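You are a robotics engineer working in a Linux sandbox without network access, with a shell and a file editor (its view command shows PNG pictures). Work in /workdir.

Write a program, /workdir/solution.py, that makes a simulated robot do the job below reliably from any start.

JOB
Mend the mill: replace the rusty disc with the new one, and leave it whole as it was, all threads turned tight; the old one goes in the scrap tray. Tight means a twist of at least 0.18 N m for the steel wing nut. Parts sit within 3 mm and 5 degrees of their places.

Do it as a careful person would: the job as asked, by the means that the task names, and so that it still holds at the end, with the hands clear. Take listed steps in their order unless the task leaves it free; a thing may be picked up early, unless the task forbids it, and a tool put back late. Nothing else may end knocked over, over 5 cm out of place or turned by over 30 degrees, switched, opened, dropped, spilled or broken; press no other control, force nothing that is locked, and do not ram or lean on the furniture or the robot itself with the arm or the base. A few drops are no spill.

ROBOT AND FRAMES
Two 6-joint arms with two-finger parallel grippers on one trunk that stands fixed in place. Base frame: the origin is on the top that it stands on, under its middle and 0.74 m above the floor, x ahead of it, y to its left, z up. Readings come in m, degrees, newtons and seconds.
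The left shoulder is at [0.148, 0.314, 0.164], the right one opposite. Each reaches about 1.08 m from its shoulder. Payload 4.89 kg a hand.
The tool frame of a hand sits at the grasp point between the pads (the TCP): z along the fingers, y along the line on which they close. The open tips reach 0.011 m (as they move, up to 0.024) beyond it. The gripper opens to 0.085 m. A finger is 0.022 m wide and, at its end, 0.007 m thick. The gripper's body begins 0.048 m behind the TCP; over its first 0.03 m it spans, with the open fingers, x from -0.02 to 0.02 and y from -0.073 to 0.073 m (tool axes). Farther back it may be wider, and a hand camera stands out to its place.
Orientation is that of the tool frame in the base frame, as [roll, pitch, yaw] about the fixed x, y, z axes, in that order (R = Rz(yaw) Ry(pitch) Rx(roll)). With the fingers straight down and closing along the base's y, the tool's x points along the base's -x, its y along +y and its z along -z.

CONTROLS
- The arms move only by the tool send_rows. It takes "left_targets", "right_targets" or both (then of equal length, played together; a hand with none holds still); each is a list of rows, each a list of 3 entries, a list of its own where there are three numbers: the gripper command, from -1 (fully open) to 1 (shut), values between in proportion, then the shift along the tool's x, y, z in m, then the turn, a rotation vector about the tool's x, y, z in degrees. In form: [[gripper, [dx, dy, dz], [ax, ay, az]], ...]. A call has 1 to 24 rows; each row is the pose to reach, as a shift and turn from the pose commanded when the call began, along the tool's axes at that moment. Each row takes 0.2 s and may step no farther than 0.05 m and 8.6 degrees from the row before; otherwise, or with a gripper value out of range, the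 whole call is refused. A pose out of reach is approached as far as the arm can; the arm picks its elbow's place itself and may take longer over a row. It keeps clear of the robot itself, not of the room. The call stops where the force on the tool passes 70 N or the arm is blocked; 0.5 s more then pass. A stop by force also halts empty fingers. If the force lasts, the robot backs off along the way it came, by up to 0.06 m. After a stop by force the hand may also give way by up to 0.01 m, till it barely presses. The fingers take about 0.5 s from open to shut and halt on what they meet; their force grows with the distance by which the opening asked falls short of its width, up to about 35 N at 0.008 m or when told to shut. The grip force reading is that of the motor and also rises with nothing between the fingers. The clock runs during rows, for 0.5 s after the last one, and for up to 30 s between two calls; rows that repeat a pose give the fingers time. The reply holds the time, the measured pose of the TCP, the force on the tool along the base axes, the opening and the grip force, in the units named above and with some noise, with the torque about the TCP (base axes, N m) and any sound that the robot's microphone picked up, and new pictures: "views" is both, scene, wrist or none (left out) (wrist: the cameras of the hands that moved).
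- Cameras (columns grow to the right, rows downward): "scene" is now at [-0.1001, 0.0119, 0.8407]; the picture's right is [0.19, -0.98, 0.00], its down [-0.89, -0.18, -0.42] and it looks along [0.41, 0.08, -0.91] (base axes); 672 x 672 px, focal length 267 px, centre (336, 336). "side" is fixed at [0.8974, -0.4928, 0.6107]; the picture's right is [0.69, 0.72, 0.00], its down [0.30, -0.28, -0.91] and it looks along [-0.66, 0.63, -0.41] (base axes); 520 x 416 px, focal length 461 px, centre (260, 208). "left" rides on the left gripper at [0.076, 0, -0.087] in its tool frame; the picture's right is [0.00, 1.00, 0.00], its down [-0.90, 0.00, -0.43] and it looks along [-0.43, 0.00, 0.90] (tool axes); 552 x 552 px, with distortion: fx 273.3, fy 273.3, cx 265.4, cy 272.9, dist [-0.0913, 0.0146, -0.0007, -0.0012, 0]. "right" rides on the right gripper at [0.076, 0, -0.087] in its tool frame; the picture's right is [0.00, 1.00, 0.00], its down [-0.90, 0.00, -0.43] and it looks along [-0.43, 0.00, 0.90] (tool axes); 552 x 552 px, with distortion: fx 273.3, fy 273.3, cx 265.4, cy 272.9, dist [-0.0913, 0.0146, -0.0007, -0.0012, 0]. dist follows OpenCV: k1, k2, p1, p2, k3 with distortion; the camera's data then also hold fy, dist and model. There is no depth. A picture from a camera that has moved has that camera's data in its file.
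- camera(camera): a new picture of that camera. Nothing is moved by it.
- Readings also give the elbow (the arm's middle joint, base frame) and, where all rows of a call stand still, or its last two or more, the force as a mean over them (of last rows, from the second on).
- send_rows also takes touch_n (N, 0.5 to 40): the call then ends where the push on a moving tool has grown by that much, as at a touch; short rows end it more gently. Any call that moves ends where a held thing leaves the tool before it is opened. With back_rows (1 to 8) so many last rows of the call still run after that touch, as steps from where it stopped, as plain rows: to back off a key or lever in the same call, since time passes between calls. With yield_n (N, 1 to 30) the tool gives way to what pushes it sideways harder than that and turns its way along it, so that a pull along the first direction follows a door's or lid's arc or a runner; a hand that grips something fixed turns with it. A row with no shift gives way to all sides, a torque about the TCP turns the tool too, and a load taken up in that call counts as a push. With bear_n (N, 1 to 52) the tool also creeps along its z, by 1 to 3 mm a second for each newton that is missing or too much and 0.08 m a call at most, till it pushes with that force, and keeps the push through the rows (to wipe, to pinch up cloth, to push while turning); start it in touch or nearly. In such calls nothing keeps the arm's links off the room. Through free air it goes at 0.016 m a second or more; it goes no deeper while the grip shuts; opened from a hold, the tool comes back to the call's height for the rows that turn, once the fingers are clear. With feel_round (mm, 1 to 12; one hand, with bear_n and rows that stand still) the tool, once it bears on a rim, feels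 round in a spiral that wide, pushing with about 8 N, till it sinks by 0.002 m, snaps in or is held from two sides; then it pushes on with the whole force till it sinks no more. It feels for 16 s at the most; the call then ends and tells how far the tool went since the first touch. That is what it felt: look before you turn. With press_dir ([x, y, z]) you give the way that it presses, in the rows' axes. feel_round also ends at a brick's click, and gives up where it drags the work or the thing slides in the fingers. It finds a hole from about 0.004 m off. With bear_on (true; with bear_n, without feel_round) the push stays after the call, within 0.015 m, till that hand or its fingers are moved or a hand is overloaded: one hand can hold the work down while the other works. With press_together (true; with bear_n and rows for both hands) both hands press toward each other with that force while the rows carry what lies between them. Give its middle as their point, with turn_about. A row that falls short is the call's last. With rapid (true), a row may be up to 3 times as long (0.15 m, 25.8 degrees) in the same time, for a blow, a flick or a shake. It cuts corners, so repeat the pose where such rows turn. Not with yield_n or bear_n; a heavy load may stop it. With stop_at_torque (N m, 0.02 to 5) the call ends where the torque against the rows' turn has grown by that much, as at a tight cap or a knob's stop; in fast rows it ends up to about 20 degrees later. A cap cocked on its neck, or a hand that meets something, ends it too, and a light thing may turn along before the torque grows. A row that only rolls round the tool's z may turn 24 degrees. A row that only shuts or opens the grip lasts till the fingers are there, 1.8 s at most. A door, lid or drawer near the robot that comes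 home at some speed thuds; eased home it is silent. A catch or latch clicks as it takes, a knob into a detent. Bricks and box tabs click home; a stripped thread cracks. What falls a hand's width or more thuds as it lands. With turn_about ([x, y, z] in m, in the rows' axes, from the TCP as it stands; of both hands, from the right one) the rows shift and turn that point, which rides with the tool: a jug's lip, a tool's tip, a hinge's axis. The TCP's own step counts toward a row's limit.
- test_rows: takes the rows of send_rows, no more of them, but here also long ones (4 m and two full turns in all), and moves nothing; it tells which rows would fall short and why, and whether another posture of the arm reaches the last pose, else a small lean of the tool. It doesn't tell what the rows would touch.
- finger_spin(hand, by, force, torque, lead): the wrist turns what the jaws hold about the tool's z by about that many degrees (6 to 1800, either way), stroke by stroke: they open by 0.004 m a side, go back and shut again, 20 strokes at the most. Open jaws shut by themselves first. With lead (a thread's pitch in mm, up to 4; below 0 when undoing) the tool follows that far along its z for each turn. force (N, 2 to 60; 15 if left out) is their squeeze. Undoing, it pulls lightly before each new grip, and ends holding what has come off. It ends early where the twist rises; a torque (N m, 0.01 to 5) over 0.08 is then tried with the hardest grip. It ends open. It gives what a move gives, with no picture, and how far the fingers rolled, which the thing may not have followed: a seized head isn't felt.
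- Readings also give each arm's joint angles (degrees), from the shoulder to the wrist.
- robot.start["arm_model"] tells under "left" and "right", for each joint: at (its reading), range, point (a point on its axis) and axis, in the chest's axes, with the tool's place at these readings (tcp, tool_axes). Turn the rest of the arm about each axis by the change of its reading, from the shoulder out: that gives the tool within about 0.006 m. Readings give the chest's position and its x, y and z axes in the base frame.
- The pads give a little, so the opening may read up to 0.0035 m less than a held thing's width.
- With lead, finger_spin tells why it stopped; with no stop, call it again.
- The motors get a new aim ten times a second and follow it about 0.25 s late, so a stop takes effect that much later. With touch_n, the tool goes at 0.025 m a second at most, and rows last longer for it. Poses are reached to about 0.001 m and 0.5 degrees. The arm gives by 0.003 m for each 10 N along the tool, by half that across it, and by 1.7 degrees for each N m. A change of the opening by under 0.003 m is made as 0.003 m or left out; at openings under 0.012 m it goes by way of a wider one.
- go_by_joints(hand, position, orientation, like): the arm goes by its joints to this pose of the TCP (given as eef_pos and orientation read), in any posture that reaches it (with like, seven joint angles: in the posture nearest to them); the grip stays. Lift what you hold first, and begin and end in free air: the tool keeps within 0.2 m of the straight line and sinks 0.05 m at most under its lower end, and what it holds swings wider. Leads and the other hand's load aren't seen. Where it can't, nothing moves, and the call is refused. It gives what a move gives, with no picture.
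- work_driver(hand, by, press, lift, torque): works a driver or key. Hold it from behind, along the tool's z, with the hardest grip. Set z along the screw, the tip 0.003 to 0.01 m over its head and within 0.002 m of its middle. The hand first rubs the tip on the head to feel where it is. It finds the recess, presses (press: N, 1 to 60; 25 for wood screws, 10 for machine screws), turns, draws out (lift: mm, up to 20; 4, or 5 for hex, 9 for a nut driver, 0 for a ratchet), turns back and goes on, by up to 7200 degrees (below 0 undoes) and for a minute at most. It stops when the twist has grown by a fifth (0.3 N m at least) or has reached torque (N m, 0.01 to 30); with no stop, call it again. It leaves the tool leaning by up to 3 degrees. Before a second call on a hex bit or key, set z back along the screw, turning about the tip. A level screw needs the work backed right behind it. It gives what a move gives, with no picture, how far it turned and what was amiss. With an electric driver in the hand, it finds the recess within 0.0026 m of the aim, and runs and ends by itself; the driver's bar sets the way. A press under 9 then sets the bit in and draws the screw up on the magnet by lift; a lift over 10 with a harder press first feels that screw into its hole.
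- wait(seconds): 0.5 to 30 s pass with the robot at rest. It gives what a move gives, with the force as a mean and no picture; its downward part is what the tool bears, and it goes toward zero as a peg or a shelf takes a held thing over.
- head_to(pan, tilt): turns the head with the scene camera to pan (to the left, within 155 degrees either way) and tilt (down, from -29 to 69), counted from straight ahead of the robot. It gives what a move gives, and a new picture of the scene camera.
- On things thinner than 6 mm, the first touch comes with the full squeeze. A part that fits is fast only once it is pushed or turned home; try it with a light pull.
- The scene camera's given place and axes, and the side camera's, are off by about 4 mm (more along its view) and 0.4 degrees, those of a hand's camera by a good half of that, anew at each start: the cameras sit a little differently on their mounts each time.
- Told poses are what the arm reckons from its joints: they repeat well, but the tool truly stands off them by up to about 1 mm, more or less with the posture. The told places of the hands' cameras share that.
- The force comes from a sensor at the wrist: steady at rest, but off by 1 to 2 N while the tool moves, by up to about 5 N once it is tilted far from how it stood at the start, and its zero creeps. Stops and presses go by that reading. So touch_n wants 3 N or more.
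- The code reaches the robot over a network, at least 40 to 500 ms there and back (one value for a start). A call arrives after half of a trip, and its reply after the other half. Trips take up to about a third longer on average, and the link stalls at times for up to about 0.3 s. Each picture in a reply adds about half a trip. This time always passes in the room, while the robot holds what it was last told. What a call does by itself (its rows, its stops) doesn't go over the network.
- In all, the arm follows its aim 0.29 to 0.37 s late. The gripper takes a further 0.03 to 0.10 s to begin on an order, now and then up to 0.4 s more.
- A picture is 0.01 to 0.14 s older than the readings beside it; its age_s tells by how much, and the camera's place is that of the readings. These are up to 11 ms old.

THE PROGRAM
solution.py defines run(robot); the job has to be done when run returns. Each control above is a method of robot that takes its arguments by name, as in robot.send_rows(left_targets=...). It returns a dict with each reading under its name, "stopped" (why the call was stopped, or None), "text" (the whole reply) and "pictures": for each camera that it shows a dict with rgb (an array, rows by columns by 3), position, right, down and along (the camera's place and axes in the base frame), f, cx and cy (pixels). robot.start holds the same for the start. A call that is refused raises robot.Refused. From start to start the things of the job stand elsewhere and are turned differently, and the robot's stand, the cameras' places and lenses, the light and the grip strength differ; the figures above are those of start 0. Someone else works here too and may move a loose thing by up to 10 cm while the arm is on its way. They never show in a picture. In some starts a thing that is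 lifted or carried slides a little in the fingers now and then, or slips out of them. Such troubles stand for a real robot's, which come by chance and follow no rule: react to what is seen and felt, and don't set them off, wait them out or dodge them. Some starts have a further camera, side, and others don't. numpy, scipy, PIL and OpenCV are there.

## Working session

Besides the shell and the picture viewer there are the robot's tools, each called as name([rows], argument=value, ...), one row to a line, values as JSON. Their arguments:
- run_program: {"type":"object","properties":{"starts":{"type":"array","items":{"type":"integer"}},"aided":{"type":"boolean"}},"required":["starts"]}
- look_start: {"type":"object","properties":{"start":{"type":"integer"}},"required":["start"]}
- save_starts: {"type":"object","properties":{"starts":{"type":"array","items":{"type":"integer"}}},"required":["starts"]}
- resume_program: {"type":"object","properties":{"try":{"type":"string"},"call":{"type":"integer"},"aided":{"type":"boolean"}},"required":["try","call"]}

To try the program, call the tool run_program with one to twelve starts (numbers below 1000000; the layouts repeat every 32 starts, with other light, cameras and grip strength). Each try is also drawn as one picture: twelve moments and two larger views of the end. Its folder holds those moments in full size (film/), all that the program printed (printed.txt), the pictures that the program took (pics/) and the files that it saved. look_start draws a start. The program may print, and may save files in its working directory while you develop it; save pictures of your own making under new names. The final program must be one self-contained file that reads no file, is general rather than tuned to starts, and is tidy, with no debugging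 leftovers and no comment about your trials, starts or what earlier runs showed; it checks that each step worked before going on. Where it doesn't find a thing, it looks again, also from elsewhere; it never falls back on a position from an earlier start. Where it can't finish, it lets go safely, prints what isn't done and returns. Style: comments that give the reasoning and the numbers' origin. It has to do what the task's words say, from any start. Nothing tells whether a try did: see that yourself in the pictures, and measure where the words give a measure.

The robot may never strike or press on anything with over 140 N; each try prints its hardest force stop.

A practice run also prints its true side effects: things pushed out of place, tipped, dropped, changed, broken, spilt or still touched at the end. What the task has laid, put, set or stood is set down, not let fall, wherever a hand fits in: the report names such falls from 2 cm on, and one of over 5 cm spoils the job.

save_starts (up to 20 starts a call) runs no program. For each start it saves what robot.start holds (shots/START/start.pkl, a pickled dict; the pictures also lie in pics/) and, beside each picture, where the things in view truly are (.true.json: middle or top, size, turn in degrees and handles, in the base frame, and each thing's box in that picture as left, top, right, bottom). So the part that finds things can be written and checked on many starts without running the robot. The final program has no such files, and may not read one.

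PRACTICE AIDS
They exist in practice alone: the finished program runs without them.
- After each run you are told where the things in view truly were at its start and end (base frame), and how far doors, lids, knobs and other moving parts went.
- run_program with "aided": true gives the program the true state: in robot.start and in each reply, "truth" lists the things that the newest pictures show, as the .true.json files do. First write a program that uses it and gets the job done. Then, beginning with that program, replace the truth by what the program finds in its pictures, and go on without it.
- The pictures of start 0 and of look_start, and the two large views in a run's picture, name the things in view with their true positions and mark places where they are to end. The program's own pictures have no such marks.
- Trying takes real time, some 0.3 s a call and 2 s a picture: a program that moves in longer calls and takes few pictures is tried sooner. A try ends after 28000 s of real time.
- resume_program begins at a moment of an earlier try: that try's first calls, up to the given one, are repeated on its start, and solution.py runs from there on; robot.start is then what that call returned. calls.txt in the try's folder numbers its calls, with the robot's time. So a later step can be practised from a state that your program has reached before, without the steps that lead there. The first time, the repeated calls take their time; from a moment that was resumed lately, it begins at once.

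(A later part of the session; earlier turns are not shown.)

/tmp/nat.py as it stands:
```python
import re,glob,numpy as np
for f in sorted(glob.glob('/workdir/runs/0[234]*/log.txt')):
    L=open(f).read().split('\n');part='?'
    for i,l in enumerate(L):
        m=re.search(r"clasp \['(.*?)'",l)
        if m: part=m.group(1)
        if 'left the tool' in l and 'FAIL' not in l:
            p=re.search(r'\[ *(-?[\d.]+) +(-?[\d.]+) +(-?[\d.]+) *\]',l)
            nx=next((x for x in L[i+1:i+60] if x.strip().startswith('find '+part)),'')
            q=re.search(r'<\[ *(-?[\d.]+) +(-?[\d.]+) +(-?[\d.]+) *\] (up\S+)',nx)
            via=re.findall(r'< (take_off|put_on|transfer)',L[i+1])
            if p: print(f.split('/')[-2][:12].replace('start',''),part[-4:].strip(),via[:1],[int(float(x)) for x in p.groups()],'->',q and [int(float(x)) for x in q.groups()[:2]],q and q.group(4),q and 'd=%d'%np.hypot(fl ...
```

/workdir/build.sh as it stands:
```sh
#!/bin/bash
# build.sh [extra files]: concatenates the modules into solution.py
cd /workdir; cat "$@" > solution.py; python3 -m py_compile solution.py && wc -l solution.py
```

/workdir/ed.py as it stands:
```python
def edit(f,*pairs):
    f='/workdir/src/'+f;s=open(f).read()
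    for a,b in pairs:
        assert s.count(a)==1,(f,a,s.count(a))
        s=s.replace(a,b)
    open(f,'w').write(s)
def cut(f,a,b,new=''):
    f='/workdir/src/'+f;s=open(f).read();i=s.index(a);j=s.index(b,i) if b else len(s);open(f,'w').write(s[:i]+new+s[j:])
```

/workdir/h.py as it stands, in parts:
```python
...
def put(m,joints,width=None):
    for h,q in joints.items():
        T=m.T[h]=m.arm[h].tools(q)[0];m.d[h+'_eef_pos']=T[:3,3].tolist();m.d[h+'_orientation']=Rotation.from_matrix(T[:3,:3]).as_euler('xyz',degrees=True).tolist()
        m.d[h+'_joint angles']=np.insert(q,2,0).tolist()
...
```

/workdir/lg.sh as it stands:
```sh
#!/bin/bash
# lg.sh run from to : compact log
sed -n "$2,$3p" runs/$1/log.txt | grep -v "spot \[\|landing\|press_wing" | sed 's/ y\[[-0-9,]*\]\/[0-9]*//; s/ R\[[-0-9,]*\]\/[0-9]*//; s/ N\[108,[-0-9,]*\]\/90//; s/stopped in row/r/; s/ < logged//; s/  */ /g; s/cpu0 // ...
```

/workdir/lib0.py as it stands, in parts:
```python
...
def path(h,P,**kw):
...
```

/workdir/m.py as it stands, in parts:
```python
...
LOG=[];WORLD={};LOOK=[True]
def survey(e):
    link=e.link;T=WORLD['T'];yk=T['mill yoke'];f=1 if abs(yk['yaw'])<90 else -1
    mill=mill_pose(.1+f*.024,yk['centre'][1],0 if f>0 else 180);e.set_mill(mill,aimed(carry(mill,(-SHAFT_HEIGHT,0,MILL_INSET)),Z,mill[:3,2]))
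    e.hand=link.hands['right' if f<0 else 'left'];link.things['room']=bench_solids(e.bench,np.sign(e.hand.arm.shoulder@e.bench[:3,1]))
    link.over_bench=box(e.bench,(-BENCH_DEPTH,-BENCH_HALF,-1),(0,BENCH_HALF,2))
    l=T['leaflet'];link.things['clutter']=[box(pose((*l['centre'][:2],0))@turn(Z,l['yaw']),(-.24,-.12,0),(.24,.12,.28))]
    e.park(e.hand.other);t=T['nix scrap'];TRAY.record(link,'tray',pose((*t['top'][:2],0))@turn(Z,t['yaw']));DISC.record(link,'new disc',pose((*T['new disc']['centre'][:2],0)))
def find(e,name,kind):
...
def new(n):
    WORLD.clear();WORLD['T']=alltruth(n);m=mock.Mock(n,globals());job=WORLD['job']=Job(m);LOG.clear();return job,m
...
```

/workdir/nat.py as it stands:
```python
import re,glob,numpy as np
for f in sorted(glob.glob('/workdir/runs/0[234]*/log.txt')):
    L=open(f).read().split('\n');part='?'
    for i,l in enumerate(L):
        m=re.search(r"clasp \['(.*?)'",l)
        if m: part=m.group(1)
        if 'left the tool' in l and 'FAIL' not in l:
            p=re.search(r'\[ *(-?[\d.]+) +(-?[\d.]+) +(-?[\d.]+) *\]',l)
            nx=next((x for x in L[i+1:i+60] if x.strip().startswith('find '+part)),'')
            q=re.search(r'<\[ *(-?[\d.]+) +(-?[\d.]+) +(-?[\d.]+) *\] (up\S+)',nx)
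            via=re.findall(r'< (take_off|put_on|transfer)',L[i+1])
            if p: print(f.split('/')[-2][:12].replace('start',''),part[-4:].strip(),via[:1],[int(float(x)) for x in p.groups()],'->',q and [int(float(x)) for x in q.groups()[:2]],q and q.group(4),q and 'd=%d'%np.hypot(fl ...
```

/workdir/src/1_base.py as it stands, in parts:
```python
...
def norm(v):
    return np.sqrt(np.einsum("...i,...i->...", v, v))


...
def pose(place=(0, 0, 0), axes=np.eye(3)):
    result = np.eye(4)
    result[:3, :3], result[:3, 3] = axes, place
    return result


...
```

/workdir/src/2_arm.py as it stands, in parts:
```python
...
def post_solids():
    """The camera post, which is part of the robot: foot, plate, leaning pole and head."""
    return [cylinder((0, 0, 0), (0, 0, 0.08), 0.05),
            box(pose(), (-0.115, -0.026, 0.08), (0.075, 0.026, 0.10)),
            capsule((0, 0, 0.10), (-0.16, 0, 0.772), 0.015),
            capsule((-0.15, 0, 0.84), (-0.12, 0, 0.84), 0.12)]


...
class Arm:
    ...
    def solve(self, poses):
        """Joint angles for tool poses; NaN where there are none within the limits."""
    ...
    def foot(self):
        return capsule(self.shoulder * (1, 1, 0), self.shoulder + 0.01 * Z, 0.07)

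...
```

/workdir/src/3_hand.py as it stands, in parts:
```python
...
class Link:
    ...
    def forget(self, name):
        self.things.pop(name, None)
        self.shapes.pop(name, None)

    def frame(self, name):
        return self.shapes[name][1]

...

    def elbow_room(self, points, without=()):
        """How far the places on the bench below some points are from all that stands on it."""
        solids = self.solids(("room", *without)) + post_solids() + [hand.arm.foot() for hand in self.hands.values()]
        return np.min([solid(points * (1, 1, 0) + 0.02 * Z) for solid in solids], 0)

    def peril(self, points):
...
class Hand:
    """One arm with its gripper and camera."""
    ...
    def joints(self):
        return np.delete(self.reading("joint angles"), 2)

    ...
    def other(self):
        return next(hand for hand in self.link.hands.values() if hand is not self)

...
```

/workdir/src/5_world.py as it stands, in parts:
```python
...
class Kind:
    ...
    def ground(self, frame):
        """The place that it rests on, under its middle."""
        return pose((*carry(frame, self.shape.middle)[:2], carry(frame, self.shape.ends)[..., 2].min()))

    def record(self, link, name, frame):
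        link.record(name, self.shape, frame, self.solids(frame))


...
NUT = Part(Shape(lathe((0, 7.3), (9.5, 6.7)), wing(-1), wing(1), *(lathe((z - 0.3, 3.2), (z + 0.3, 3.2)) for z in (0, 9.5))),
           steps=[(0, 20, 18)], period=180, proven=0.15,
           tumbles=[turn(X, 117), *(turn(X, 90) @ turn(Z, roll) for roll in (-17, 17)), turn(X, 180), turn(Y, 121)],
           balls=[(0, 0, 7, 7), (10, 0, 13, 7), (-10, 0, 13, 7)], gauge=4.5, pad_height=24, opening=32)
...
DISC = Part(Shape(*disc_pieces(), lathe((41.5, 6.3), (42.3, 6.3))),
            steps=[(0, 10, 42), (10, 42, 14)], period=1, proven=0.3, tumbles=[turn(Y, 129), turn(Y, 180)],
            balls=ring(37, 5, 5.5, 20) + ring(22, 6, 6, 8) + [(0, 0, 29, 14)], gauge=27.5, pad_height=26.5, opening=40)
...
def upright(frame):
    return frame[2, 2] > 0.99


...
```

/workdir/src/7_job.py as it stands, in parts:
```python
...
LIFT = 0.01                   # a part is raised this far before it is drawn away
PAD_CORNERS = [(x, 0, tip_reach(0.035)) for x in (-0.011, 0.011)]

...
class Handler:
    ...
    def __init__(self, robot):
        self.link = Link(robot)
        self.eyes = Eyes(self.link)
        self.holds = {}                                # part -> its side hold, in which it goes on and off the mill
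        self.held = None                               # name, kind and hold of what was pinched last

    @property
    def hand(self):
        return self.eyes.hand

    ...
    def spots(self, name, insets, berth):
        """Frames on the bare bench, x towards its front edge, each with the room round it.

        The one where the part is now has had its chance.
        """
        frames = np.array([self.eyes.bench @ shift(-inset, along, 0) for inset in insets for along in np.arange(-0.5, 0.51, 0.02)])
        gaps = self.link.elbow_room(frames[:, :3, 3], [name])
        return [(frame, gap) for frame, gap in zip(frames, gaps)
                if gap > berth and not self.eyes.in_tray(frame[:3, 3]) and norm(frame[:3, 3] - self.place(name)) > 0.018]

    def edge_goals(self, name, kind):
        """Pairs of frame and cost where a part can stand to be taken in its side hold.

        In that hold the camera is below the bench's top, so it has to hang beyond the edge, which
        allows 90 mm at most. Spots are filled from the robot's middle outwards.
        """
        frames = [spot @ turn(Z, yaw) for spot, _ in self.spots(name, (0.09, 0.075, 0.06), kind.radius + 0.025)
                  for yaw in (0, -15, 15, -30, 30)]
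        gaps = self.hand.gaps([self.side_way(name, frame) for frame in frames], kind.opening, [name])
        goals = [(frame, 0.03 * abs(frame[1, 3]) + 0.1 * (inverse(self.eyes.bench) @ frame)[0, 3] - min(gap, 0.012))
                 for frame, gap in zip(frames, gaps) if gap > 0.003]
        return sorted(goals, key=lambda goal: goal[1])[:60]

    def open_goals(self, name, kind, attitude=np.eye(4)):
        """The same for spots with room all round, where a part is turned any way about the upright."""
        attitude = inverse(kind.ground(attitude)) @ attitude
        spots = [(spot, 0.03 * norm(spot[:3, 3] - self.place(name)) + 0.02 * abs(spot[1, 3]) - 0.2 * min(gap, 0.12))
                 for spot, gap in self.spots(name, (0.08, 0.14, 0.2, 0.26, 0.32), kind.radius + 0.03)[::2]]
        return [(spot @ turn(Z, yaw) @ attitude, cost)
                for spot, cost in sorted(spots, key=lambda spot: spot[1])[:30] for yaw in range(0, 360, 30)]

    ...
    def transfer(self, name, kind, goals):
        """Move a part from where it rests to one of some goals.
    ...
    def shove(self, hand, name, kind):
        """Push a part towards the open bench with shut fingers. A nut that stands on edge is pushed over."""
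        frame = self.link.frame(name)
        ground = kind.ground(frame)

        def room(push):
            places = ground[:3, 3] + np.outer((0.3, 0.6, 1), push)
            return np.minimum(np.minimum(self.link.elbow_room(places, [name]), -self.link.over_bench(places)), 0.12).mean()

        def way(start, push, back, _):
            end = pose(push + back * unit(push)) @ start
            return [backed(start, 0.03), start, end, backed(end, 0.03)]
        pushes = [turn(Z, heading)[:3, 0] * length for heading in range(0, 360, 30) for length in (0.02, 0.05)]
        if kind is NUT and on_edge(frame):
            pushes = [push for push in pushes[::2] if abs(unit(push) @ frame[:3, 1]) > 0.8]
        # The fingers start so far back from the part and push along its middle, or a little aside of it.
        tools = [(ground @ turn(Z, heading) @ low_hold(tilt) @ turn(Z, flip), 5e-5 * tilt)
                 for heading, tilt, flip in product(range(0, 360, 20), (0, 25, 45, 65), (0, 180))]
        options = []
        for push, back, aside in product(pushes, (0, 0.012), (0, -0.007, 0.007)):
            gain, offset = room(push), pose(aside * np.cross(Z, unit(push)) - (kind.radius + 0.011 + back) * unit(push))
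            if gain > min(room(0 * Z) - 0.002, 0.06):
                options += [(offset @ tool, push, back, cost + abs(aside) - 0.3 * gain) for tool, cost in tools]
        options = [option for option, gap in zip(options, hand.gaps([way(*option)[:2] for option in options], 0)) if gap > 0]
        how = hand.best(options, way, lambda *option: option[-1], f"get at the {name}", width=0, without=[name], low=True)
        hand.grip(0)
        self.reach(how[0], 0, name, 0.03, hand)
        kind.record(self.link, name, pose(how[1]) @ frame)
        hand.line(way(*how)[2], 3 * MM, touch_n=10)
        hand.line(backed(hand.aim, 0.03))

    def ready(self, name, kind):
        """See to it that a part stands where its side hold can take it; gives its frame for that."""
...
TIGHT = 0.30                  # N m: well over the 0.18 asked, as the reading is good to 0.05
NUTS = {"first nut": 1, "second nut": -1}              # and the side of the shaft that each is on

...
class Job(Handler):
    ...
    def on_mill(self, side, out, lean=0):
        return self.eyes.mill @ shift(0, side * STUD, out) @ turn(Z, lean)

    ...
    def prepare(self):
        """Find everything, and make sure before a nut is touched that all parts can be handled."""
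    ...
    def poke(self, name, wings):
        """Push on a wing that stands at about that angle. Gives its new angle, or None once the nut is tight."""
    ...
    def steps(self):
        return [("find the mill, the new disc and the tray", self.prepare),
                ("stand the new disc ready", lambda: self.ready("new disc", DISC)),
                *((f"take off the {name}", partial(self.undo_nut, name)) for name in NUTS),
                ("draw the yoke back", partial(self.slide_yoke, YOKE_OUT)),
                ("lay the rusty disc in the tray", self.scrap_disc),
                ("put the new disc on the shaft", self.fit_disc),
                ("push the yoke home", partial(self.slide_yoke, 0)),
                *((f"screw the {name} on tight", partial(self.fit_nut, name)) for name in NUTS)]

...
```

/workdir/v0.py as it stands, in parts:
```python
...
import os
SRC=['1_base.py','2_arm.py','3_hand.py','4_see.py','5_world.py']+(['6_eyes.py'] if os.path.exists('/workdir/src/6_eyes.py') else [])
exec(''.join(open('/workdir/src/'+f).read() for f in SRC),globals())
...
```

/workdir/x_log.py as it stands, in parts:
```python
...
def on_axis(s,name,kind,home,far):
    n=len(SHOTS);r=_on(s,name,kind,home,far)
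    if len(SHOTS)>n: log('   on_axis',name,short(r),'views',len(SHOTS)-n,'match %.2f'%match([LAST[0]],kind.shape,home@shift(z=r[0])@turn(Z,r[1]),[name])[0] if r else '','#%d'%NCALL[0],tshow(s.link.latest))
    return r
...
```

```bash
cd /workdir; python3 nat.py | grep -v "^03[5-9]\|^04[0-2]_1[01][0-9]" | cut -c1-110; cat > /tmp/t4.py <<'E'
import sys; sys.path.insert(0,'/workdir')
import os; os.chdir('/workdir')
from m import *
n=int(sys.argv[1]);LOOK[0]=False;rng=np.random.default_rng(n)
job,mm=new(n);job.prepare();link=job.link;e=job.eyes;job.ready('new disc',DISC);link.forget('new disc')
name,kind='first nut',NUT;home=job.hand.joints;oh=job.hand.other.joints
rests=[r for r in NUT.rests if upright(r) or abs(r[2,1])>.5]
Hand.travel=lambda s,g,o=None:(put(mm,{s.name:s.arm.solve(g)[0]}),setattr(link,'latest',mm.d),setattr(s,'aim',g))
for x in map(float,sys.argv[2].split(',')):
  row=''
  for y in np.arange(-.1,.131,.025):
    put(mm,{job.hand.name:home,job.hand.other.name:oh});link.latest=mm.d
    for h in link.hands.values(): h.aim=h.pose
    p=np.array([x,y,0]);out=''
    if link.elbow_room(p,[name])<.01: row+='   -   ';continue
    kind.record(link,name,pose(p)@rests[rng.integers(len(rests))])
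    for k in range(4):
        LOG.clear()
        try: job.transfer(name,kind,job.edge_goals(name,kind))
        except Trouble as z: out+='X';job.held=job.hand.load=None;break
        out+='O' if abs(job.hand.joints[2]-30)<.1 else LOG[-1][0]
        if LOG[-1][:3]=='set': break
    row+=' %-6s'%out
  print('%5.2f'%x,row,flush=True)
E
(timeout 560 python3 /tmp/t4.py 1 -0.06,0.03,0.06,0.085 > /tmp/a.txt 2>&1 &  timeout 560 python3 /tmp/t4.py 1 0.11,0.135,0.16,0.2 > /tmp/b.txt 2>&1; wait); echo "       -100   -75    -50    -25    0      25     50     75     100    125"; cat /tmp/a.txt /tmp/b.txt
```

```text
029_8 nut [] [-5, -140, 140] -> None None None
030_1 disc [] [8, -156, 114] -> None None None
030_11 nut [] [9, -200, 149] -> None None None
030_17 nut [] [-31, -308, 41] -> None None None
030_3 nut [] [70, -131, 280] -> None None None
033_13 nut ['take_off'] [59, -213, 182] -> [87, -319] up1.00 d=109
034_1 disc ['put_on'] [-13, -119, 59] -> [-2, -119] up1.00 d=10
034_11 nut ['take_off'] [-12, -300, 61] -> [-4, -300] up1.00 d=7
034_11 nut ['put_on'] [-8, -219, 56] -> [2, -220] up1.00 d=10
034_11 nut ['put_on'] [21, -204, 157] -> [47, -208] up1.00 d=26
034_13 nut ['take_off'] [-12, -219, 60] -> [-4, -216] up1.00 d=8
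034_13 nut ['put_on'] [-21, -119, 35] -> [-4, -119] up1.00 d=17
034_3 nut ['put_on'] [65, -202, 202] -> [79, 277] up0.00 d=479
034_8 disc ['transfer'] [363, -251, 186] -> [361, -254] up1.00 d=3
034_8 disc ['transfer'] [271, -183, 348] -> [334, -184] up1.00 d=62
034_8 disc ['transfer'] [333, -184, 90] -> [335, -184] up1.00 d=1
034_8 nut ['take_off'] [-11, -143, 135] -> [50, -191] up0.00 d=77
034_8 nut ['put_on'] [-1, -198, 122] -> [6, -243] up0.00 d=45
034_8 nut ['transfer'] [-16, -175, 64] -> None None None
042_96 nut ['transfer'] [216, 43, 41] -> [193, 51] up-0.45 d=24
042_99 nut ['take_off'] [18, -266, 142] -> [51, -326] up0.00 d=68
043_140 disc ['transfer'] [214, -266, 147] -> [207, -262] up1.00 d=8
043_143 nut ['put_on'] [-25, -283, 50] -> [-18, -315] up0.00 d=33
043_143 nut [] [-21, -318, 24] -> [-22, -311] up1.00 d=7
043_143 nut ['transfer'] [-29, -286, 61] -> [-25, -299] up1.00 d=13
043_144 nut ['put_on'] [50, -168, 60] -> [79, -208] up-0.45 d=49
043_144 nut ['put_on'] [101, 22, 180] -> [56, -90] up-0.45 d=121
043_144 nut ['transfer'] [69, -132, 58] -> [55, -122] up-0.45 d=17
043_150 nut ['put_on'] [-2, -118, 130] -> [160, -150] up-1.00 d=166
043_150 nut ['transfer'] [2, -193, 55] -> [-3, -214] up1.00 d=21
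043_150 nut ['put_on'] [-1, -180, 62] -> [23, -195] up0.00 d=29
043_152 nut ['put_on'] [-22, -262, 47] -> [-28, -299] up1.00 d=38
043_152 nut ['put_on'] [-17, -140, 113] -> [23, -148] up-0.45 d=41
       -100   -75    -50    -25    0      25     50     75     100    125
-0.06  s      s      gs     ggOs     -    gOX    s      s      gggg   s     
 0.03  ggs    gggg     -      -      -      -      -    s      s      s     
 0.06  s      ggs    ggX    gX       -    gX     ggs    s      s      s     
 0.09  s      gs     s      gX     X      gX     s      gggg   s        -   
 0.11  s      gs     ggOX   gOX    OX     gX     gX     gggg   gggg   s     
 0.14  ggs    gggg   ggOX     -      -      -    gggX   gggg   gggg   gggO  
 0.16  s      gggg     -      -      -      -      -    s      gggO   s     
 0.20  s      gggX     -      -      -      -      -    gOX    ggOs   s     
```

```bash
cd /workdir; python3 - <<'E'
from ed import *
edit('7_job.py',("for along in np.arange(-0.5, 0.51, 0.02)])","for along in np.arange(-0.5, 0.505, 0.01)])"),
("self.spots(name, (0.09, 0.075, 0.06), kind.radius + 0.025)","self.spots(name, (0.09, 0.075, 0.06), kind.radius + 0.015)"),
("kind.radius + 0.03)[::2]]","kind.radius + 0.03)[::4]]"),
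("key=lambda goal: goal[1])[:60]","key=lambda goal: goal[1])[:90]"))
E
cat > /tmp/t5.py <<'E'
import sys; sys.path.insert(0,'/workdir')
import os; os.chdir('/workdir')
from m import *
n=int(sys.argv[1]);LOOK[0]=False;rng=np.random.default_rng(n)
job,mm=new(n);job.prepare();link=job.link;e=job.eyes;job.ready('new disc',DISC);link.forget('new disc')
name,kind='first nut',NUT;home=job.hand.joints;oh=job.hand.other.joints
rests=[r for r in NUT.rests if upright(r) or abs(r[2,1])>.5]
Hand.travel=lambda s,g,o=None:(put(mm,{s.name:s.arm.solve(g)[0]}),setattr(link,'latest',mm.d),setattr(s,'aim',g))
for xy in sys.argv[2:]:
    x,y=map(float,xy.split(','))
    put(mm,{job.hand.name:home,job.hand.other.name:oh});link.latest=mm.d
    for h in link.hands.values(): h.aim=h.pose
    p=np.array([x,y,0]);out=[]
    kind.record(link,name,pose(p)@rests[rng.integers(len(rests))]);print(xy,'up %.2f'%link.frame(name)[2,2],end=' ')
    for k in range(6):
        LOG.clear()
        try: job.transfer(name,kind,job.edge_goals(name,kind))
        except Trouble as z: out.append('X');job.held=job.hand.load=None;break
        out.append(('O' if abs(job.hand.joints[2]-30)<.1 else LOG[-1][0])+str((kind.ground(link.frame(name))[:2,3]*1e3).round().astype(int))+LOG[-1][LOG[-1].index('|'):])
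        if LOG[-1][:3]=='set': break
    print(' '.join(out),flush=True)
E
(python3 m.py 0 1 2 3 > /tmp/a.txt 2>&1 & python3 /tmp/t5.py 1 .03,-.075 .03,-.075 .14,-.075 .14,-.075 .16,-.075 .16,-.075 .06,-.05 .11,-.05 .2,-.075 > /tmp/b.txt 2>&1; wait); cut -c1-250 /tmp/a.txt /tmp/b.txt
```

```text
0 0.1 t 591 cpu 28 handle:75,0,17|15 handle:75,0,17|15 handle:66,0,13|6 set:(0.20 0.02),0|18 set:(0.20 0.10),0|11 turn:0|7 set:(0.22 0.16),0|12 turn:-15|7 slide:-1,75,0|6 set:(0.14 -0.12),10|12 slide:-1,75,0|6 set:(0.20 0.00),0|13 turn:15|7 tighten:2
1 0.0 t 605 cpu 38 handle:75,30,17|15 handle:75,-15,17|15 handle:74,-20,13|3 set:(-0.00 -0.14),0|19 set:(-0.00 -0.22),0|12 turn:0|7 set:(-0.00 -0.28),0|11 turn:-15|7 slide:-1,75,0|6 set:(0.09 0.23),20|11 slide:-1,75,0|6 turn:15|7 tighten:25,85,6|10 t
2 -0.1 t 587 cpu 29 handle:79,-20,7|10 handle:75,0,17|15 handle:66,0,13|6 set:(-0.00 -0.12),0|18 set:(-0.00 -0.20),0|14 turn:-5|7 set:(-0.00 -0.26),0|12 turn:-15|7 slide:-1,75,0|6 set:(0.17 0.08),10|12 slide:-1,75,0|6 turn:5|2 tighten:15,85,6|10 turn
3 0.1 t 604 cpu 45 handle:75,10,17|15 handle:83,25,7|5 handle:72,16,13|5 set:(-0.00 -0.14),0|21 set:(-0.00 -0.22),0|12 turn:0|7 set:(-0.00 -0.28),0|12 turn:-5|2 slide:1,85,15|7 set:(0.04 0.19),20|10 slide:1,85,15|7 turn:15|7 tighten:25,85,6|10 turn:5
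.03,-.075 up 0.00 s[ 106 -170]|7
.03,-.075 up 0.00 g[ 50 -75]|4 g[ 40 -92]|3 s[  46 -160]|7
.14,-.075 up 0.00 g[ 97 -50]|4 s[  -4 -260]|7
.14,-.075 up 0.00 g[ 97 -50]|4 g[ 79 -60]|0 g[ 89 -43]|3 O[107 -53]|1 g[ 89 -43]|4 O[107 -53]|1
.16,-.075 up 1.00 g[143 -65]|3 g[ 99 -40]|4 g[ 89 -23]|3 g[99 -5]|1 X
.16,-.075 up -0.45 g[ 203 -100]|4 s[ -14 -240]|4
.06,-.05 up 0.00 g[ 70 -33]|0 g[ 80 -15]|3 X
.11,-.05 up 0.00 g[100 -33]|4 g[ 90 -15]|3 O[100   2]|0 X
.2,-.075 up -0.45 g[250 -75]|3 g[ 225 -118]|3 s[ -14 -200]|4
```

```bash
cd /workdir; python3 - <<'E'
from ed import *
edit('3_hand.py',('''    def elbow_room(self, points, without=()):
        """How far the places on the bench below some points are from all that stands on it."""
        solids = self.solids(("room", *without)) + post_solids() + [hand.arm.foot() for hand in self.hands.values()]
        return np.min([solid(points * (1, 1, 0) + 0.02 * Z) for solid in solids], 0)
''','''    def elbow_room(self, points, without=(), heights=(0.02,)):
        """How far the places on the bench below some points, or so high over them, are from all that stands on it."""
        solids = self.solids(("room", *without)) + post_solids() + [hand.arm.foot() for hand in self.hands.values()]
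        return np.min([solid(points * (1, 1, 0) + height * Z) for solid in solids for height in heights], 0)
'''))
edit('7_job.py',('''            return np.minimum(np.minimum(self.link.elbow_room(places, [name]), -self.link.over_bench(places)), 0.12).mean()
''','''            return np.minimum(self.link.elbow_room(places, [name], (0.02, 0.11)), -self.link.over_bench(places)).clip(None, 0.12).mean()
'''),("if gain > min(room(0 * Z) - 0.002, 0.06):","if gain > min(room(0 * Z), 0.06):"),("cost + abs(aside) - 0.3 * gain","cost + abs(aside) - 0.6 * gain"),
("partial(self.fit_nut, name)) for name in NUTS)]","partial(self.fit_nut, name)) for name in reversed(NUTS))]"))
edit('2_arm.py',("self.shoulder + 0.01 * Z, 0.07)","self.shoulder + 0.01 * Z, 0.07)"))
E
(python3 m.py 0 1 2 3 19 17 > /tmp/a.txt 2>&1 & (python3 /tmp/t5.py 1 .03,-.075 .03,-.075 .14,-.075 .14,-.075 .16,-.075 .16,-.075 .06,-.05 .11,-.05 .2,-.075 .085,-.025 .11,0;python3 /tmp/t3.py 1 60,105,150) > /tmp/b.txt 2>&1; wait); cut -c1-330 /tmp/a.txt /tmp/b.txt
```

```text
0 0.1 t 574 cpu 23 handle:75,0,17|15 handle:75,0,17|15 handle:66,0,13|6 set:(0.20 0.02),0|18 set:(0.20 0.10),0|11 turn:0|7 set:(0.22 0.16),0|12 turn:-15|7 slide:-1,75,0|6 set:(0.14 -0.12),10|12 slide:-1,75,0|6 turn:0|7 tighten:10,85,6|10 turn:15|7 tighten:25,85,6|10
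1 0.0 t 605 cpu 38 handle:75,30,17|15 handle:75,-15,17|15 handle:74,-20,13|3 set:(-0.00 -0.14),0|19 set:(-0.00 -0.22),0|12 turn:0|7 set:(-0.00 -0.28),0|11 turn:-15|7 slide:-1,75,0|6 set:(0.09 0.23),20|11 slide:-1,75,0|6 turn:0|7 tighten:10,85,6|10 turn:15|7 tighten:25,85,6|10
2 -0.1 t 587 cpu 29 handle:79,-20,7|10 handle:75,0,17|15 handle:66,0,13|6 set:(-0.00 -0.12),0|18 set:(-0.00 -0.20),0|14 turn:-5|7 set:(-0.00 -0.26),0|12 turn:-15|7 slide:-1,75,0|6 set:(0.17 0.08),10|12 slide:-1,75,0|6 turn:0|7 tighten:10,85,6|10 turn:5|2 tighten:15,85,6|10
3 0.1 t 603 cpu 47 handle:75,10,17|15 handle:83,25,7|5 handle:72,16,13|5 set:(-0.00 -0.14),0|21 set:(-0.00 -0.22),0|12 turn:0|7 set:(-0.00 -0.28),0|12 turn:-5|2 slide:1,85,15|7 set:(0.04 0.19),20|10 slide:1,85,15|7 turn:5|7 tighten:15,85,6|10 turn:15|7 tighten:25,85,6|10
19 0.05 t 602 cpu 46 handle:75,20,17|15 handle:79,-40,7|2 handle:74,24,9|3 set:(-0.00 -0.14),0|21 set:(-0.00 -0.22),0|12 turn:0|7 set:(-0.00 -0.28),0|13 turn:-10|5 slide:-1,85,-15|7 set:(0.07 0.15),20|13 slide:-1,85,-15|7 turn:-20|4 tighten:0,85,6|10 turn:15|7 tighten:25,85,6|10
17 -0.05 t 600 cpu 44 handle:83,40,7|6 handle:75,0,17|15 handle:66,-4,13|6 set:(-0.00 -0.12),0|12 set:(-0.00 -0.20),0|12 turn:20|4 set:(-0.00 -0.26),0|12 turn:-15|7 slide:-1,75,0|6 set:(0.04 0.15),10|10 slide:-1,75,0|6 turn:0|7 tighten:10,85,6|10 turn:10|5 tighten:20,85,6|10
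.03,-.075 up 0.00 s[ 106 -170]|7
.03,-.075 up 0.00 g[ 10 -75]|3 g[ 30 -75]|4 g[ 10 -75]|3 g[ 30 -75]|4 g[ 10 -75]|3 g[ 30 -75]|4
.14,-.075 up 0.00 g[ 183 -100]|4 s[  -4 -260]|9
.14,-.075 up 0.00 g[ 183 -100]|4 s[ 166 -190]|7
.16,-.075 up 1.00 g[143 -85]|1 s[ 226 -190]|9
.16,-.075 up -0.45 g[ 203 -100]|4 s[ -14 -240]|4
.06,-.05 up 0.00 g[ 60 -30]|3 X
.11,-.05 up 0.00 g[100 -33]|4 X
.2,-.075 up -0.45 g[250 -75]|3 g[ 225 -118]|3 s[ -14 -200]|4
.085,-.025 up -0.45 g[ 68 -15]|2 X
.11,0 up 0.00 O[93 10]|2 X
60 0.083 [ 0.1  -0.35] ['getO|2', 'get|4', 'set|8'] cpu 15
60 0.095 [ 0.11 -0.34] ['get|3', 'set|7'] cpu 5
60 0.11 [ 0.12 -0.32] ['get|4', 'set|8'] cpu 5
105 0.083 [ 0.04 -0.34] ['getO|0', 'get|4', 'set|7'] cpu 15
105 0.095 [ 0.04 -0.33] ['get|2', 'set|8'] cpu 8
105 0.11 [ 0.03 -0.31] ['set|8'] cpu 3
150 0.083 [-0.01 -0.38] ['getO|3', 'getO|3', 'get|4', 'set|9'] cpu 27
150 0.095 [-0.02 -0.37] ['get|3', 'get|4', 'set|9'] cpu 11
150 0.11 [-0.04 -0.36] ['get|4', 'get|4', 'set|5'] cpu 9
```

```bash
cd /workdir; rm -rf old/src_C; cp -r src old/src_C; python3 - <<'E'
from ed import *
edit('7_job.py',('''        allows 90 mm at most. Spots are filled from the robot's middle outwards.
''','''        allows 90 mm at most.
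'''),("0.03 * abs(frame[1, 3]) + 0.1 * (inverse","0.1 * abs(abs(frame[1, 3]) - STORES[name]) + 0.1 * (inverse"),
('''PAD_CORNERS = [''','''# How far to the side parts wait. A nut that strays is hard to get at by the camera post or by the
# arm's foot, so the nuts wait midway between these.
STORES = {"first nut": 0.17, "second nut": 0.23, "new disc": 0.31, "rusty disc": 0.31}
PAD_CORNERS = ['''),("for name in reversed(NUTS))]","for name in NUTS)]"),
('''        self.held = None                               # name, kind and hold of what was pinched last
''','''        self.held = None                               # name, kind and hold of what was pinched last
        self.nooks = []                                # places from which a part had to be shoved
'''),
('''        ground = kind.ground(frame)

        def room(push):''','''        ground = kind.ground(frame)
        self.nooks.append(ground[:3, 3])

        def room(push):'''),
("if gain > min(room(0 * Z), 0.06):","if gain > min(room(0 * Z), 0.06) and norm(ground[:3, 3] + push - self.nooks[-4:]).min() > 0.012:"))
E
(python3 m.py 0 1 2 3 19 17 > /tmp/a.txt 2>&1 & (python3 /tmp/t5.py 1 .03,-.075 .03,-.075 .0,-.07 .0,-.07 -.02,-.065 .05,-.07;python3 m.py 4 13 20 5 ) > /tmp/b.txt 2>&1; wait); cut -c1-330 /tmp/a.txt /tmp/b.txt
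```

```text
0 0.1 t 592 cpu 34 handle:75,0,17|15 handle:75,0,17|15 handle:66,0,13|6 set:(0.20 -0.31),0|18 set:(0.22 0.17),0|12 turn:0|7 set:(0.23 -0.23),0|12 turn:-15|7 slide:-1,75,0|6 set:(0.14 -0.12),10|14 slide:-1,75,0|6 turn:15|7 tighten:25,85,6|10 turn:0|7 tighten:10,85,6|10
1 0.0 t 613 cpu 34 handle:75,30,17|15 handle:75,-15,17|15 handle:74,-20,13|3 set:(-0.00 -0.26),0|19 set:(-0.00 -0.17),0|11 turn:0|7 set:(-0.03 -0.33),0|12 turn:-15|7 slide:-1,75,0|6 set:(0.09 0.23),20|11 slide:-1,75,0|6 turn:15|7 tighten:25,85,6|10 turn:0|7 tighten:10,85,6|10
2 -0.1 t 29 cpu 4 handle:79,-20,7|10 handle:75,0,17|15 handle:66,0,13|6 set:(-0.00 -0.31),0|18 
   FAIL stand the new disc ready: no free way was found for the right arm
3 0.1 t 633 cpu 42 handle:75,10,17|15 handle:83,25,7|5 handle:72,16,13|5 set:(-0.00 -0.26),0|19 set:(-0.00 -0.17),0|11 turn:0|7 set:(-0.03 -0.12),0|12 turn:-5|2 slide:1,85,15|7 set:(0.04 0.19),20|10 slide:1,85,15|7 set:(-0.03 -0.18),0|14 turn:15|7 tighten:25,85,6|10 turn:5|7 tighten:15,85,6|10
19 0.05 t 616 cpu 41 handle:75,20,17|15 handle:79,-40,7|2 handle:74,24,9|3 set:(-0.00 -0.26),0|12 set:(-0.00 -0.17),0|11 turn:0|7 set:(-0.03 -0.33),0|14 turn:-10|5 slide:-1,85,-15|7 set:(0.07 0.15),20|13 slide:-1,85,-15|7 turn:15|7 tighten:25,85,6|10 turn:-20|4 tighten:0,85,6|10
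17 -0.05 t 625 cpu 51 handle:83,40,7|6 handle:75,0,17|15 handle:66,-4,13|6 set:(0.23 -0.23),0|21 set:(-0.01 -0.17),0|21 set:(-0.00 -0.25),0|12 turn:20|4 set:(-0.00 -0.31),0|12 turn:-15|7 slide:-1,75,0|6 set:(0.04 0.15),10|10 slide:-1,75,0|6 turn:10|5 tighten:20,85,6|10 turn:0|7 tighten:10,85,6|10
.03,-.075 up 0.00 s[ 106 -170]|7
.03,-.075 up 0.00 g[ 10 -75]|3 g[ -33 -100]|3 s[ -14 -160]|8
.0,-.07 up 0.00 g[ 43 -95]|4 s[ 106 -150]|7
.0,-.07 up 0.00 g[ 43 -95]|4 s[ 106 -150]|7
-.02,-.065 up 1.00 s[  -4 -170]|10
.05,-.07 up -0.45 g[ 30 -70]|3 g[-13 -95]|1 g[  -3 -112]|4 s[ 106 -150]|7
4 -0.1 t 605 cpu 36 handle:79,-20,7|10 handle:75,0,17|15 handle:66,0,13|6 set:(-0.00 -0.26),0|19 set:(-0.00 -0.17),0|14 turn:-5|7 set:(-0.03 -0.33),0|12 turn:-15|7 slide:-1,75,0|6 set:(0.21 0.17),10|14 slide:-1,75,0|6 turn:5|2 tighten:15,85,6|10 turn:0|7 tighten:10,85,6|10
13 0.1 t 135 cpu 42 handle:75,10,17|15 handle:83,25,7|5 handle:72,16,13|5 set:(0.17 -0.08),0|21 set:(0.17 -0.11),0|21 set:(0.17 -0.08),0|21 set:(0.17 -0.11),0|21 set:(0.17 -0.08),0|21 set:(0.17 -0.11),0|21 
   FAIL stand the new disc ready: the new disc can't be stood ready
20 -0.05 t 592 cpu 29 handle:83,40,7|6 handle:75,0,17|15 handle:66,-4,13|6 set:(-0.00 -0.25),0|18 set:(-0.00 -0.17),0|12 turn:20|4 set:(-0.03 -0.32),0|12 turn:-15|7 slide:-1,75,0|6 set:(0.13 0.13),10|12 slide:-1,75,0|6 turn:10|5 tighten:20,85,6|10 turn:0|7 tighten:10,85,6|10
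5 0.0 t 602 cpu 31 handle:75,30,17|15 handle:75,-15,17|15 handle:74,-20,13|3 set:(-0.00 -0.26),0|19 set:(-0.00 -0.17),0|11 turn:0|7 set:(-0.03 -0.33),0|12 turn:-15|7 slide:-1,75,0|6 set:(0.07 0.19),20|19 slide:-1,75,0|6 turn:15|7 tighten:25,85,6|10 turn:0|7 tighten:10,85,6|10
```

```bash
cd /workdir; cp old/src_C/*.py src/; python3 - <<'E'
from ed import *
edit('7_job.py',
('''        self.held = None                               # name, kind and hold of what was pinched last
''','''        self.held = None                               # name, kind and hold of what was pinched last
        self.nooks = []                                # places from which a part had to be shoved
'''),
('''        ground = kind.ground(frame)

        def room(push):''','''        ground = kind.ground(frame)
        self.nooks.append(ground[:3, 3])

        def room(push):'''),
("if gain > min(room(0 * Z), 0.06):","if gain > min(room(0 * Z), 0.06) and norm(ground[:3, 3] + push - self.nooks[-4:]).min() > 0.012:"),
("        return sorted(goals, key=lambda goal: goal[1])[:90]","        goals.sort(key=lambda goal: goal[1])\n        return goals[:60] + goals[60::7]"))
E
(timeout 570 python3 m.py $(seq 0 15) > /tmp/a.txt 2>&1 & timeout 570 python3 m.py $(seq 16 31) > /tmp/b.txt 2>&1; wait); cat /tmp/a.txt /tmp/b.txt | sed 's/handle:[^ ]* //g; s/slide:[^ ]* //g' | cut -c1-230
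```

```text
0 0.1 t 565 cpu 27 set:(0.20 0.02),0|18 set:(0.20 0.10),0|11 turn:0|7 set:(0.22 0.16),0|12 turn:-15|7 set:(0.14 -0.12),10|12 turn:0|7 tighten:10,85,6|10 turn:15|7 tighten:25,85,6|10
1 0.0 t 614 cpu 37 set:(-0.00 -0.14),0|19 set:(-0.00 -0.22),0|12 turn:0|7 set:(-0.00 -0.28),0|11 turn:-15|7 set:(0.09 0.23),20|11 turn:0|7 tighten:10,85,6|10 turn:15|7 tighten:25,85,6|10
2 -0.1 t 600 cpu 30 set:(-0.00 -0.12),0|18 set:(-0.00 -0.20),0|14 turn:-5|7 set:(-0.00 -0.26),0|12 turn:-15|7 set:(0.17 0.08),10|12 turn:0|7 tighten:10,85,6|10 turn:5|2 tighten:15,85,6|10
3 0.1 t 617 cpu 47 set:(-0.00 -0.14),0|21 set:(-0.00 -0.22),0|12 turn:0|7 set:(-0.00 -0.28),0|12 turn:-5|2 set:(0.04 0.19),20|10 turn:5|7 tighten:15,85,6|10 turn:15|7 tighten:25,85,6|10
4 -0.1 t 593 cpu 33 set:(-0.02 -0.12),0|13 set:(-0.00 -0.21),0|14 turn:-5|7 set:(-0.00 -0.27),0|12 turn:-15|7 set:(0.21 0.17),10|14 turn:0|7 tighten:10,85,6|10 turn:5|2 tighten:15,85,6|10
5 0.0 t 606 cpu 34 set:(-0.00 -0.14),0|18 set:(-0.00 -0.22),0|12 turn:0|7 set:(-0.00 -0.28),0|12 turn:-15|7 set:(0.07 0.19),20|19 turn:0|7 tighten:10,85,6|10 turn:15|7 tighten:25,85,6|10
6 0.0 t 604 cpu 35 set:(-0.00 -0.14),0|19 set:(-0.00 -0.22),0|12 turn:0|7 set:(-0.00 -0.28),0|11 turn:-15|7 set:(0.02 0.14),20|11 turn:0|7 tighten:10,85,6|10 turn:15|7 tighten:25,85,6|10
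7 0.0 t 609 cpu 36 set:(-0.00 -0.14),0|19 set:(-0.00 -0.22),0|12 turn:0|7 set:(-0.00 -0.28),0|12 turn:-15|7 set:(0.06 0.21),20|9 turn:0|7 tighten:10,85,6|10 turn:15|7 tighten:25,85,6|10
8 -0.1 t 592 cpu 32 set:(-0.02 -0.12),0|13 set:(-0.00 -0.21),0|14 turn:-5|7 set:(-0.00 -0.27),0|12 turn:-15|7 set:(0.07 0.16),10|12 turn:0|7 tighten:10,85,6|10 turn:5|2 tighten:15,85,6|10
9 0.0 t 594 cpu 37 set:(-0.00 -0.14),0|19 set:(-0.00 -0.22),0|12 turn:0|7 set:(-0.00 -0.28),0|12 turn:-15|7 set:(0.05 0.23),20|6 turn:0|7 tighten:10,85,6|10 turn:15|7 tighten:25,85,6|10
10 0.0 t 606 cpu 36 set:(-0.00 -0.14),0|18 set:(-0.00 -0.22),0|12 turn:0|7 set:(-0.00 -0.28),0|12 turn:-15|7 set:(0.01 0.23),30|7 turn:0|7 tighten:10,85,6|10 turn:15|7 tighten:25,85,6|10
11 0.0 t 609 cpu 32 set:(-0.00 -0.14),0|19 set:(-0.00 -0.22),0|12 turn:0|7 set:(-0.00 -0.28),0|12 turn:-15|7 set:(0.12 0.23),20|24 turn:0|7 tighten:10,85,6|10 turn:15|7 tighten:25,85,6|10
12 -0.1 t 607 cpu 31 set:(-0.00 -0.12),0|19 set:(-0.00 -0.20),0|14 turn:-5|7 set:(-0.00 -0.26),0|12 turn:-15|7 set:(0.11 0.16),10|13 turn:0|7 tighten:10,85,6|10 turn:5|2 tighten:15,85,6|10
13 0.1 t 627 cpu 43 set:(-0.00 -0.14),0|21 set:(-0.00 -0.22),0|12 turn:0|7 set:(-0.00 -0.28),0|12 turn:-5|2 set:(0.05 0.24),20|10 turn:5|7 tighten:15,85,6|10 turn:15|7 tighten:25,85,6|10
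14 -0.1 t 609 cpu 35 set:(-0.00 -0.12),0|18 set:(-0.00 -0.20),0|14 turn:-5|7 set:(-0.00 -0.26),0|12 turn:-15|7 set:(0.18 0.15),10|13 turn:0|7 tighten:10,85,6|10 turn:5|2 tighten:15,85,6|10
15 0.0 t 607 cpu 35 set:(-0.00 -0.14),0|19 set:(-0.00 -0.22),0|12 turn:0|7 set:(-0.00 -0.28),0|12 turn:-15|7 set:(0.08 0.20),20|19 turn:0|7 tighten:10,85,6|10 turn:15|7 tighten:25,85,6|10
16 0.1 t 620 cpu 49 set:(-0.00 -0.14),0|21 set:(-0.00 -0.22),0|12 turn:0|7 set:(-0.00 -0.28),0|12 turn:-5|2 set:(0.09 0.21),20|1 turn:5|7 tighten:15,85,6|10 turn:15|7 tighten:25,85,6|10
17 -0.05 t 604 cpu 41 set:(-0.00 -0.12),0|12 set:(-0.00 -0.20),0|12 turn:20|4 set:(-0.00 -0.26),0|12 turn:-15|7 set:(0.04 0.15),10|10 turn:0|7 tighten:10,85,6|10 turn:10|5 tighten:20,85,6|10
18 0.0 t 602 cpu 36 set:(-0.00 -0.14),0|14 set:(-0.00 -0.22),0|12 turn:0|7 set:(-0.00 -0.28),0|12 turn:-15|7 set:(0.16 0.16),20|21 turn:0|7 tighten:10,85,6|10 turn:15|7 tighten:25,85,6|10
19 0.05 t 595 cpu 41 set:(-0.00 -0.14),0|21 set:(-0.00 -0.22),0|12 turn:0|7 set:(-0.00 -0.28),0|13 turn:-10|5 set:(0.07 0.15),20|13 turn:-20|4 tighten:0,85,6|10 turn:15|7 tighten:25,85,6|10
20 -0.05 t 597 cpu 34 set:(-0.00 -0.12),0|12 set:(-0.00 -0.20),0|12 turn:20|4 set:(-0.00 -0.26),0|12 turn:-15|7 set:(0.13 0.13),10|12 turn:0|7 tighten:10,85,6|10 turn:10|5 tighten:20,85,6|10
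21 0.0 t 610 cpu 36 set:(-0.00 -0.14),0|18 set:(-0.00 -0.22),0|12 turn:0|7 set:(-0.00 -0.28),0|12 turn:-15|7 set:(0.16 0.13),20|21 turn:0|7 tighten:10,85,6|10 turn:15|7 tighten:25,85,6|10
22 0.0 t 607 cpu 33 set:(-0.00 -0.14),0|21 set:(-0.00 -0.22),0|12 turn:0|7 set:(-0.00 -0.28),0|12 turn:-15|7 set:(0.08 0.22),20|17 turn:0|7 tighten:10,85,6|10 turn:15|7 tighten:25,85,6|10
23 0.0 t 611 cpu 36 set:(-0.00 -0.14),0|19 set:(-0.00 -0.22),0|12 turn:0|7 set:(-0.00 -0.28),0|12 turn:-15|7 set:(0.14 0.22),20|24 turn:0|7 tighten:10,85,6|10 turn:15|7 tighten:25,85,6|10
24 0.0 t 595 cpu 36 set:(-0.00 -0.14),0|19 set:(-0.00 -0.22),0|12 turn:0|7 set:(-0.00 -0.28),0|11 turn:-15|7 set:(0.16 0.18),20|24 turn:0|7 tighten:10,85,6|10 turn:15|7 tighten:25,85,6|10
25 0.0 t 597 cpu 34 set:(-0.00 -0.14),0|19 set:(-0.00 -0.22),0|12 turn:0|7 set:(-0.00 -0.28),0|11 turn:-15|7 set:(0.06 0.18),20|11 turn:0|7 tighten:10,85,6|10 turn:15|7 tighten:25,85,6|10
26 0.0 t 600 cpu 34 set:(-0.00 -0.14),0|21 set:(-0.00 -0.22),0|12 turn:0|7 set:(-0.00 -0.28),0|12 turn:-15|7 set:(0.03 0.17),20|15 turn:0|7 tighten:10,85,6|10 turn:15|7 tighten:25,85,6|10
27 0.0 t 599 cpu 33 set:(-0.00 -0.14),0|19 set:(-0.00 -0.22),0|12 turn:0|7 set:(-0.00 -0.28),0|12 turn:-15|7 set:(0.16 0.23),20|24 turn:0|7 tighten:10,85,6|10 turn:15|7 tighten:25,85,6|10
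28 0.0 t 602 cpu 33 set:(-0.00 -0.14),0|19 set:(-0.00 -0.22),0|12 turn:0|7 set:(-0.00 -0.28),0|11 turn:-15|7 set:(0.17 0.27),20|9 turn:0|7 tighten:10,85,6|10 turn:15|7 tighten:25,85,6|10
29 0.1 t 620 cpu 43 set:(-0.00 -0.14),0|19 set:(-0.00 -0.22),0|12 turn:0|7 set:(-0.00 -0.28),0|12 turn:-5|2 set:(0.10 0.27),30|16 turn:5|7 tighten:15,85,6|10 turn:15|7 tighten:25,85,6|10
30 0.0 t 610 cpu 34 set:(-0.00 -0.14),0|14 set:(-0.00 -0.22),0|12 turn:0|7 set:(-0.00 -0.28),0|11 turn:-15|7 set:(0.07 0.18),20|21 turn:0|7 tighten:10,85,6|10 turn:15|7 tighten:25,85,6|10
```

```bash
cd /workdir; ./build.sh src/*.py; python3 -m pyflakes solution.py 2>&1 | head; awk 'length>120' solution.py | wc -l; awk 'length>130' solution.py | wc -l; python3 - <<'E'
import ast,re,collections
s=open('/workdir/solution.py').read();t=ast.parse(s)
names=collections.Counter(re.findall(r'[A-Za-z_]\w*',s))
defs=[n.name for n in ast.walk(t) if isinstance(n,(ast.FunctionDef,ast.ClassDef))]+[n.id for n in ast.walk(t) if isinstance(n,ast.Name) and isinstance(n.ctx,ast.Store)]+[n.attr for n in ast.walk(t) if isinstance(n,ast.Attribute) and isinstance(n.ctx,ast.Store)]+[a.asname or a.name for n in ast.walk(t) if isinstance(n,(ast.Import,ast.ImportFrom)) for a in n.names]
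print(sorted({d for d in defs if names[d]<2}))
E
awk 'length>120{print FILENAME":"FNR": "length}' src/*.py | tr '\n' ' '
```

```text
2023 solution.py
python3.13: No module named pyflakes
33
5
[]
src/2_arm.py:271: 122 src/2_arm.py:281: 121 src/3_hand.py:192: 121 src/5_world.py:142: 122 src/5_world.py:163: 125 src/5_world.py:207: 130 src/5_world.py:219: 136 src/6_eyes.py:46: 130 src/6_eyes.py:54: 127 src/6_eyes.py:60: 123 src/6_eyes.py:114: 133 src/6_eyes.py:130: 123 src/6_eyes.py:195: 125 src/6_eyes.py:236: 124 src/6_eyes.py:240: 128 src/6_eyes.py:260: 128 src/7_job.py:78: 132 src/7_job.py:81: 121 src/7_job.py:128: 123 src/7_job.py:145: 121 src/7_job.py:194: 136 src/7_job.py:210: 125 src/7_job.py:211: 122 src/7_job.py:258: 123 src/7_job.py:269: 121 src/7_job.py:299: 126 src/7_job.py:302: 122 src/7_job.py:319: 134 src/7_job.py:320: 126 src/7_job.py:467: 121 src/7_job.py:476: 127 src/7_job.py:517: 127 src/7_job.py:546: 124 
```

```bash
cd /workdir; ./lg.sh 043_start150 72 85 250 | grep -v "#3.* r [0-9]"; cat > x_t2.py <<'E'
def steps(job):
    def probe():
        seen=job.eyes.on_axis('first nut',NUT,job.on_mill(1,0),.013)
        job.poke('first nut',seen[1])
    return [('',None)]*9+[('',probe)]*2
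Job.steps=steps
E
python3 mkres.py 043_start150 401 9; ./build.sh src/*.py x_log.py x_res.py x_t2.py
```

```text
 FEEL ['the right tool went since the first touch: [0.009, 0.0015, -0.0011]']
 let_go [] #312 649.2 w 32.0 n[-15,-302,10]/0 n[60,60,125]/90
 best turn the first nut (15) gap 7
 run_down ['first nut', 0] -> (5.45,25) #342 749.0 cpu0
 best tighten the first nut (5,10,-6.5,((17.5,5,-45),(10,10.5,-25),(0,12.5,9),(-6.3,10.8,39))) gap 10
 press True 7@-14/6N 16@-12/13N 18@-8/16N 22@-4/19N 23@-0/20N 22@1/20N 25@2/21N 27@6/24N 28@7/23N 28@8/23N 31@10/26N
 poke ['first nut'] #363 781.9 cpu0
 tighten ['first nut'] #363 781.9 cpu1
 on_axis first nut (0,170) views 2 match 0.42 #372 n[-15,-302,10]/0 n[66,60,125]/90
DONE fit_nut #372 792.2 cpu 78 n[-15,-302,10]/0 n[66,60,125]/90
401 find second nut ['mill', 'yoke', 'tray', 'rusty disc', 'new disc', 'first nut', 'second nut']
2141 solution.py
```

resume_program(try="043_start150", call=401, aided=true)

```text
start 150: the program ran to its end; ended at 933 s after 63 calls; force stops 0; side effects: none; picture: runs/045_start150/film.png
truly, at the start (base frame, m): new disc middle [0.03, -0.12, 0.021], turned -133.0 degrees; mill yoke middle [0.092, 0.0, 0.124], turned 180.0 degrees; steel wing nut middle [0.066, -0.06, 0.125], turned 177.0 degrees; steel wing nut middle [0.066, 0.06, 0.125], turned 177.0 degrees; rusty disc middle [0.108, 0.0, 0.124], turned 0.0 degrees; nix scrap top [0.127, 0.254, 0.004], turned -103.0 degrees; leaflet middle [0.368, 0.323, 0.133], turned -102.0 degrees
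truly, at the end (base frame, m): new disc middle [0.108, 0.0, 0.124], turned -90.0 degrees; mill yoke middle [0.093, 0.0, 0.124], turned -7.0 degrees; steel wing nut middle [0.161, -0.15, 0.01], turned -22.0 degrees; steel wing nut middle [0.066, 0.06, 0.125], turned 90.0 degrees; rusty disc middle [0.137, 0.254, 0.025], turned -155.0 degrees; nix scrap top [0.127, 0.254, 0.004], turned -103.0 degrees; hand mill crank middle [0.315, -0.001, 0.053], turned to 0.0 degrees (shut 0.0, open 360.0)
truly, parts that move: hand mill crank turns from 0 (shut) to 360 (open) degrees: 0 at the start, 0 to 0 on the way, 0 at the end
0 steps left
```

```bash
cd /workdir; ./lg.sh 045_start150 1 60 200 | grep -v "handle the\|refused"
```

```text
 on_axis first nut (0,170) views 2 match 0.54 #14 n[161,-150,10]/180 n[66,60,125]/90
 best tighten the first nut (0,10,-6.5,((17.5,5,-45),(10,10.5,-25),(0,12.5,9),(-6.3,10.8,39))) gap 10
 #22 870.1 r 4: touch [ 53.7 64.6 162. ] [-0.1, 2.2, -0.2] 0.0
 press True 9@5/7N 15@6/12N 19@7/16N 21@8/17N 26@10/21N 27@10/22N 31@12/26N
 poke ['first nut', 170] #31 885.3 cpu0
DONE probe #31 885.3 cpu 2 n[161,-150,10]/180 n[66,60,125]/90
 on_axis first nut (0,170) views 2 match 0.34 #39 n[161,-150,10]/180 n[66,60,125]/90
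 best tighten the first nut (0,10,-6.5,((17.5,5,-45),(10,10.5,-25),(0,12.5,9),(-6.3,10.8,39))) gap 10
 #46 907.7 r 4: touch [ 53.5 64. 162.1] [0.1, 3.0, -1.3] 0.0
 press True 13@10/10N 16@11/11N 20@13/15N 21@14/17N 28@11/23N 26@12/23N 28@13/26N 28@15/28N 29@16/28N 32@18/29N
 poke ['first nut', 170] #58 928.4 cpu0
DONE probe #58 928.4 cpu 2 n[161,-150,10]/180 n[66,60,125]/90
```

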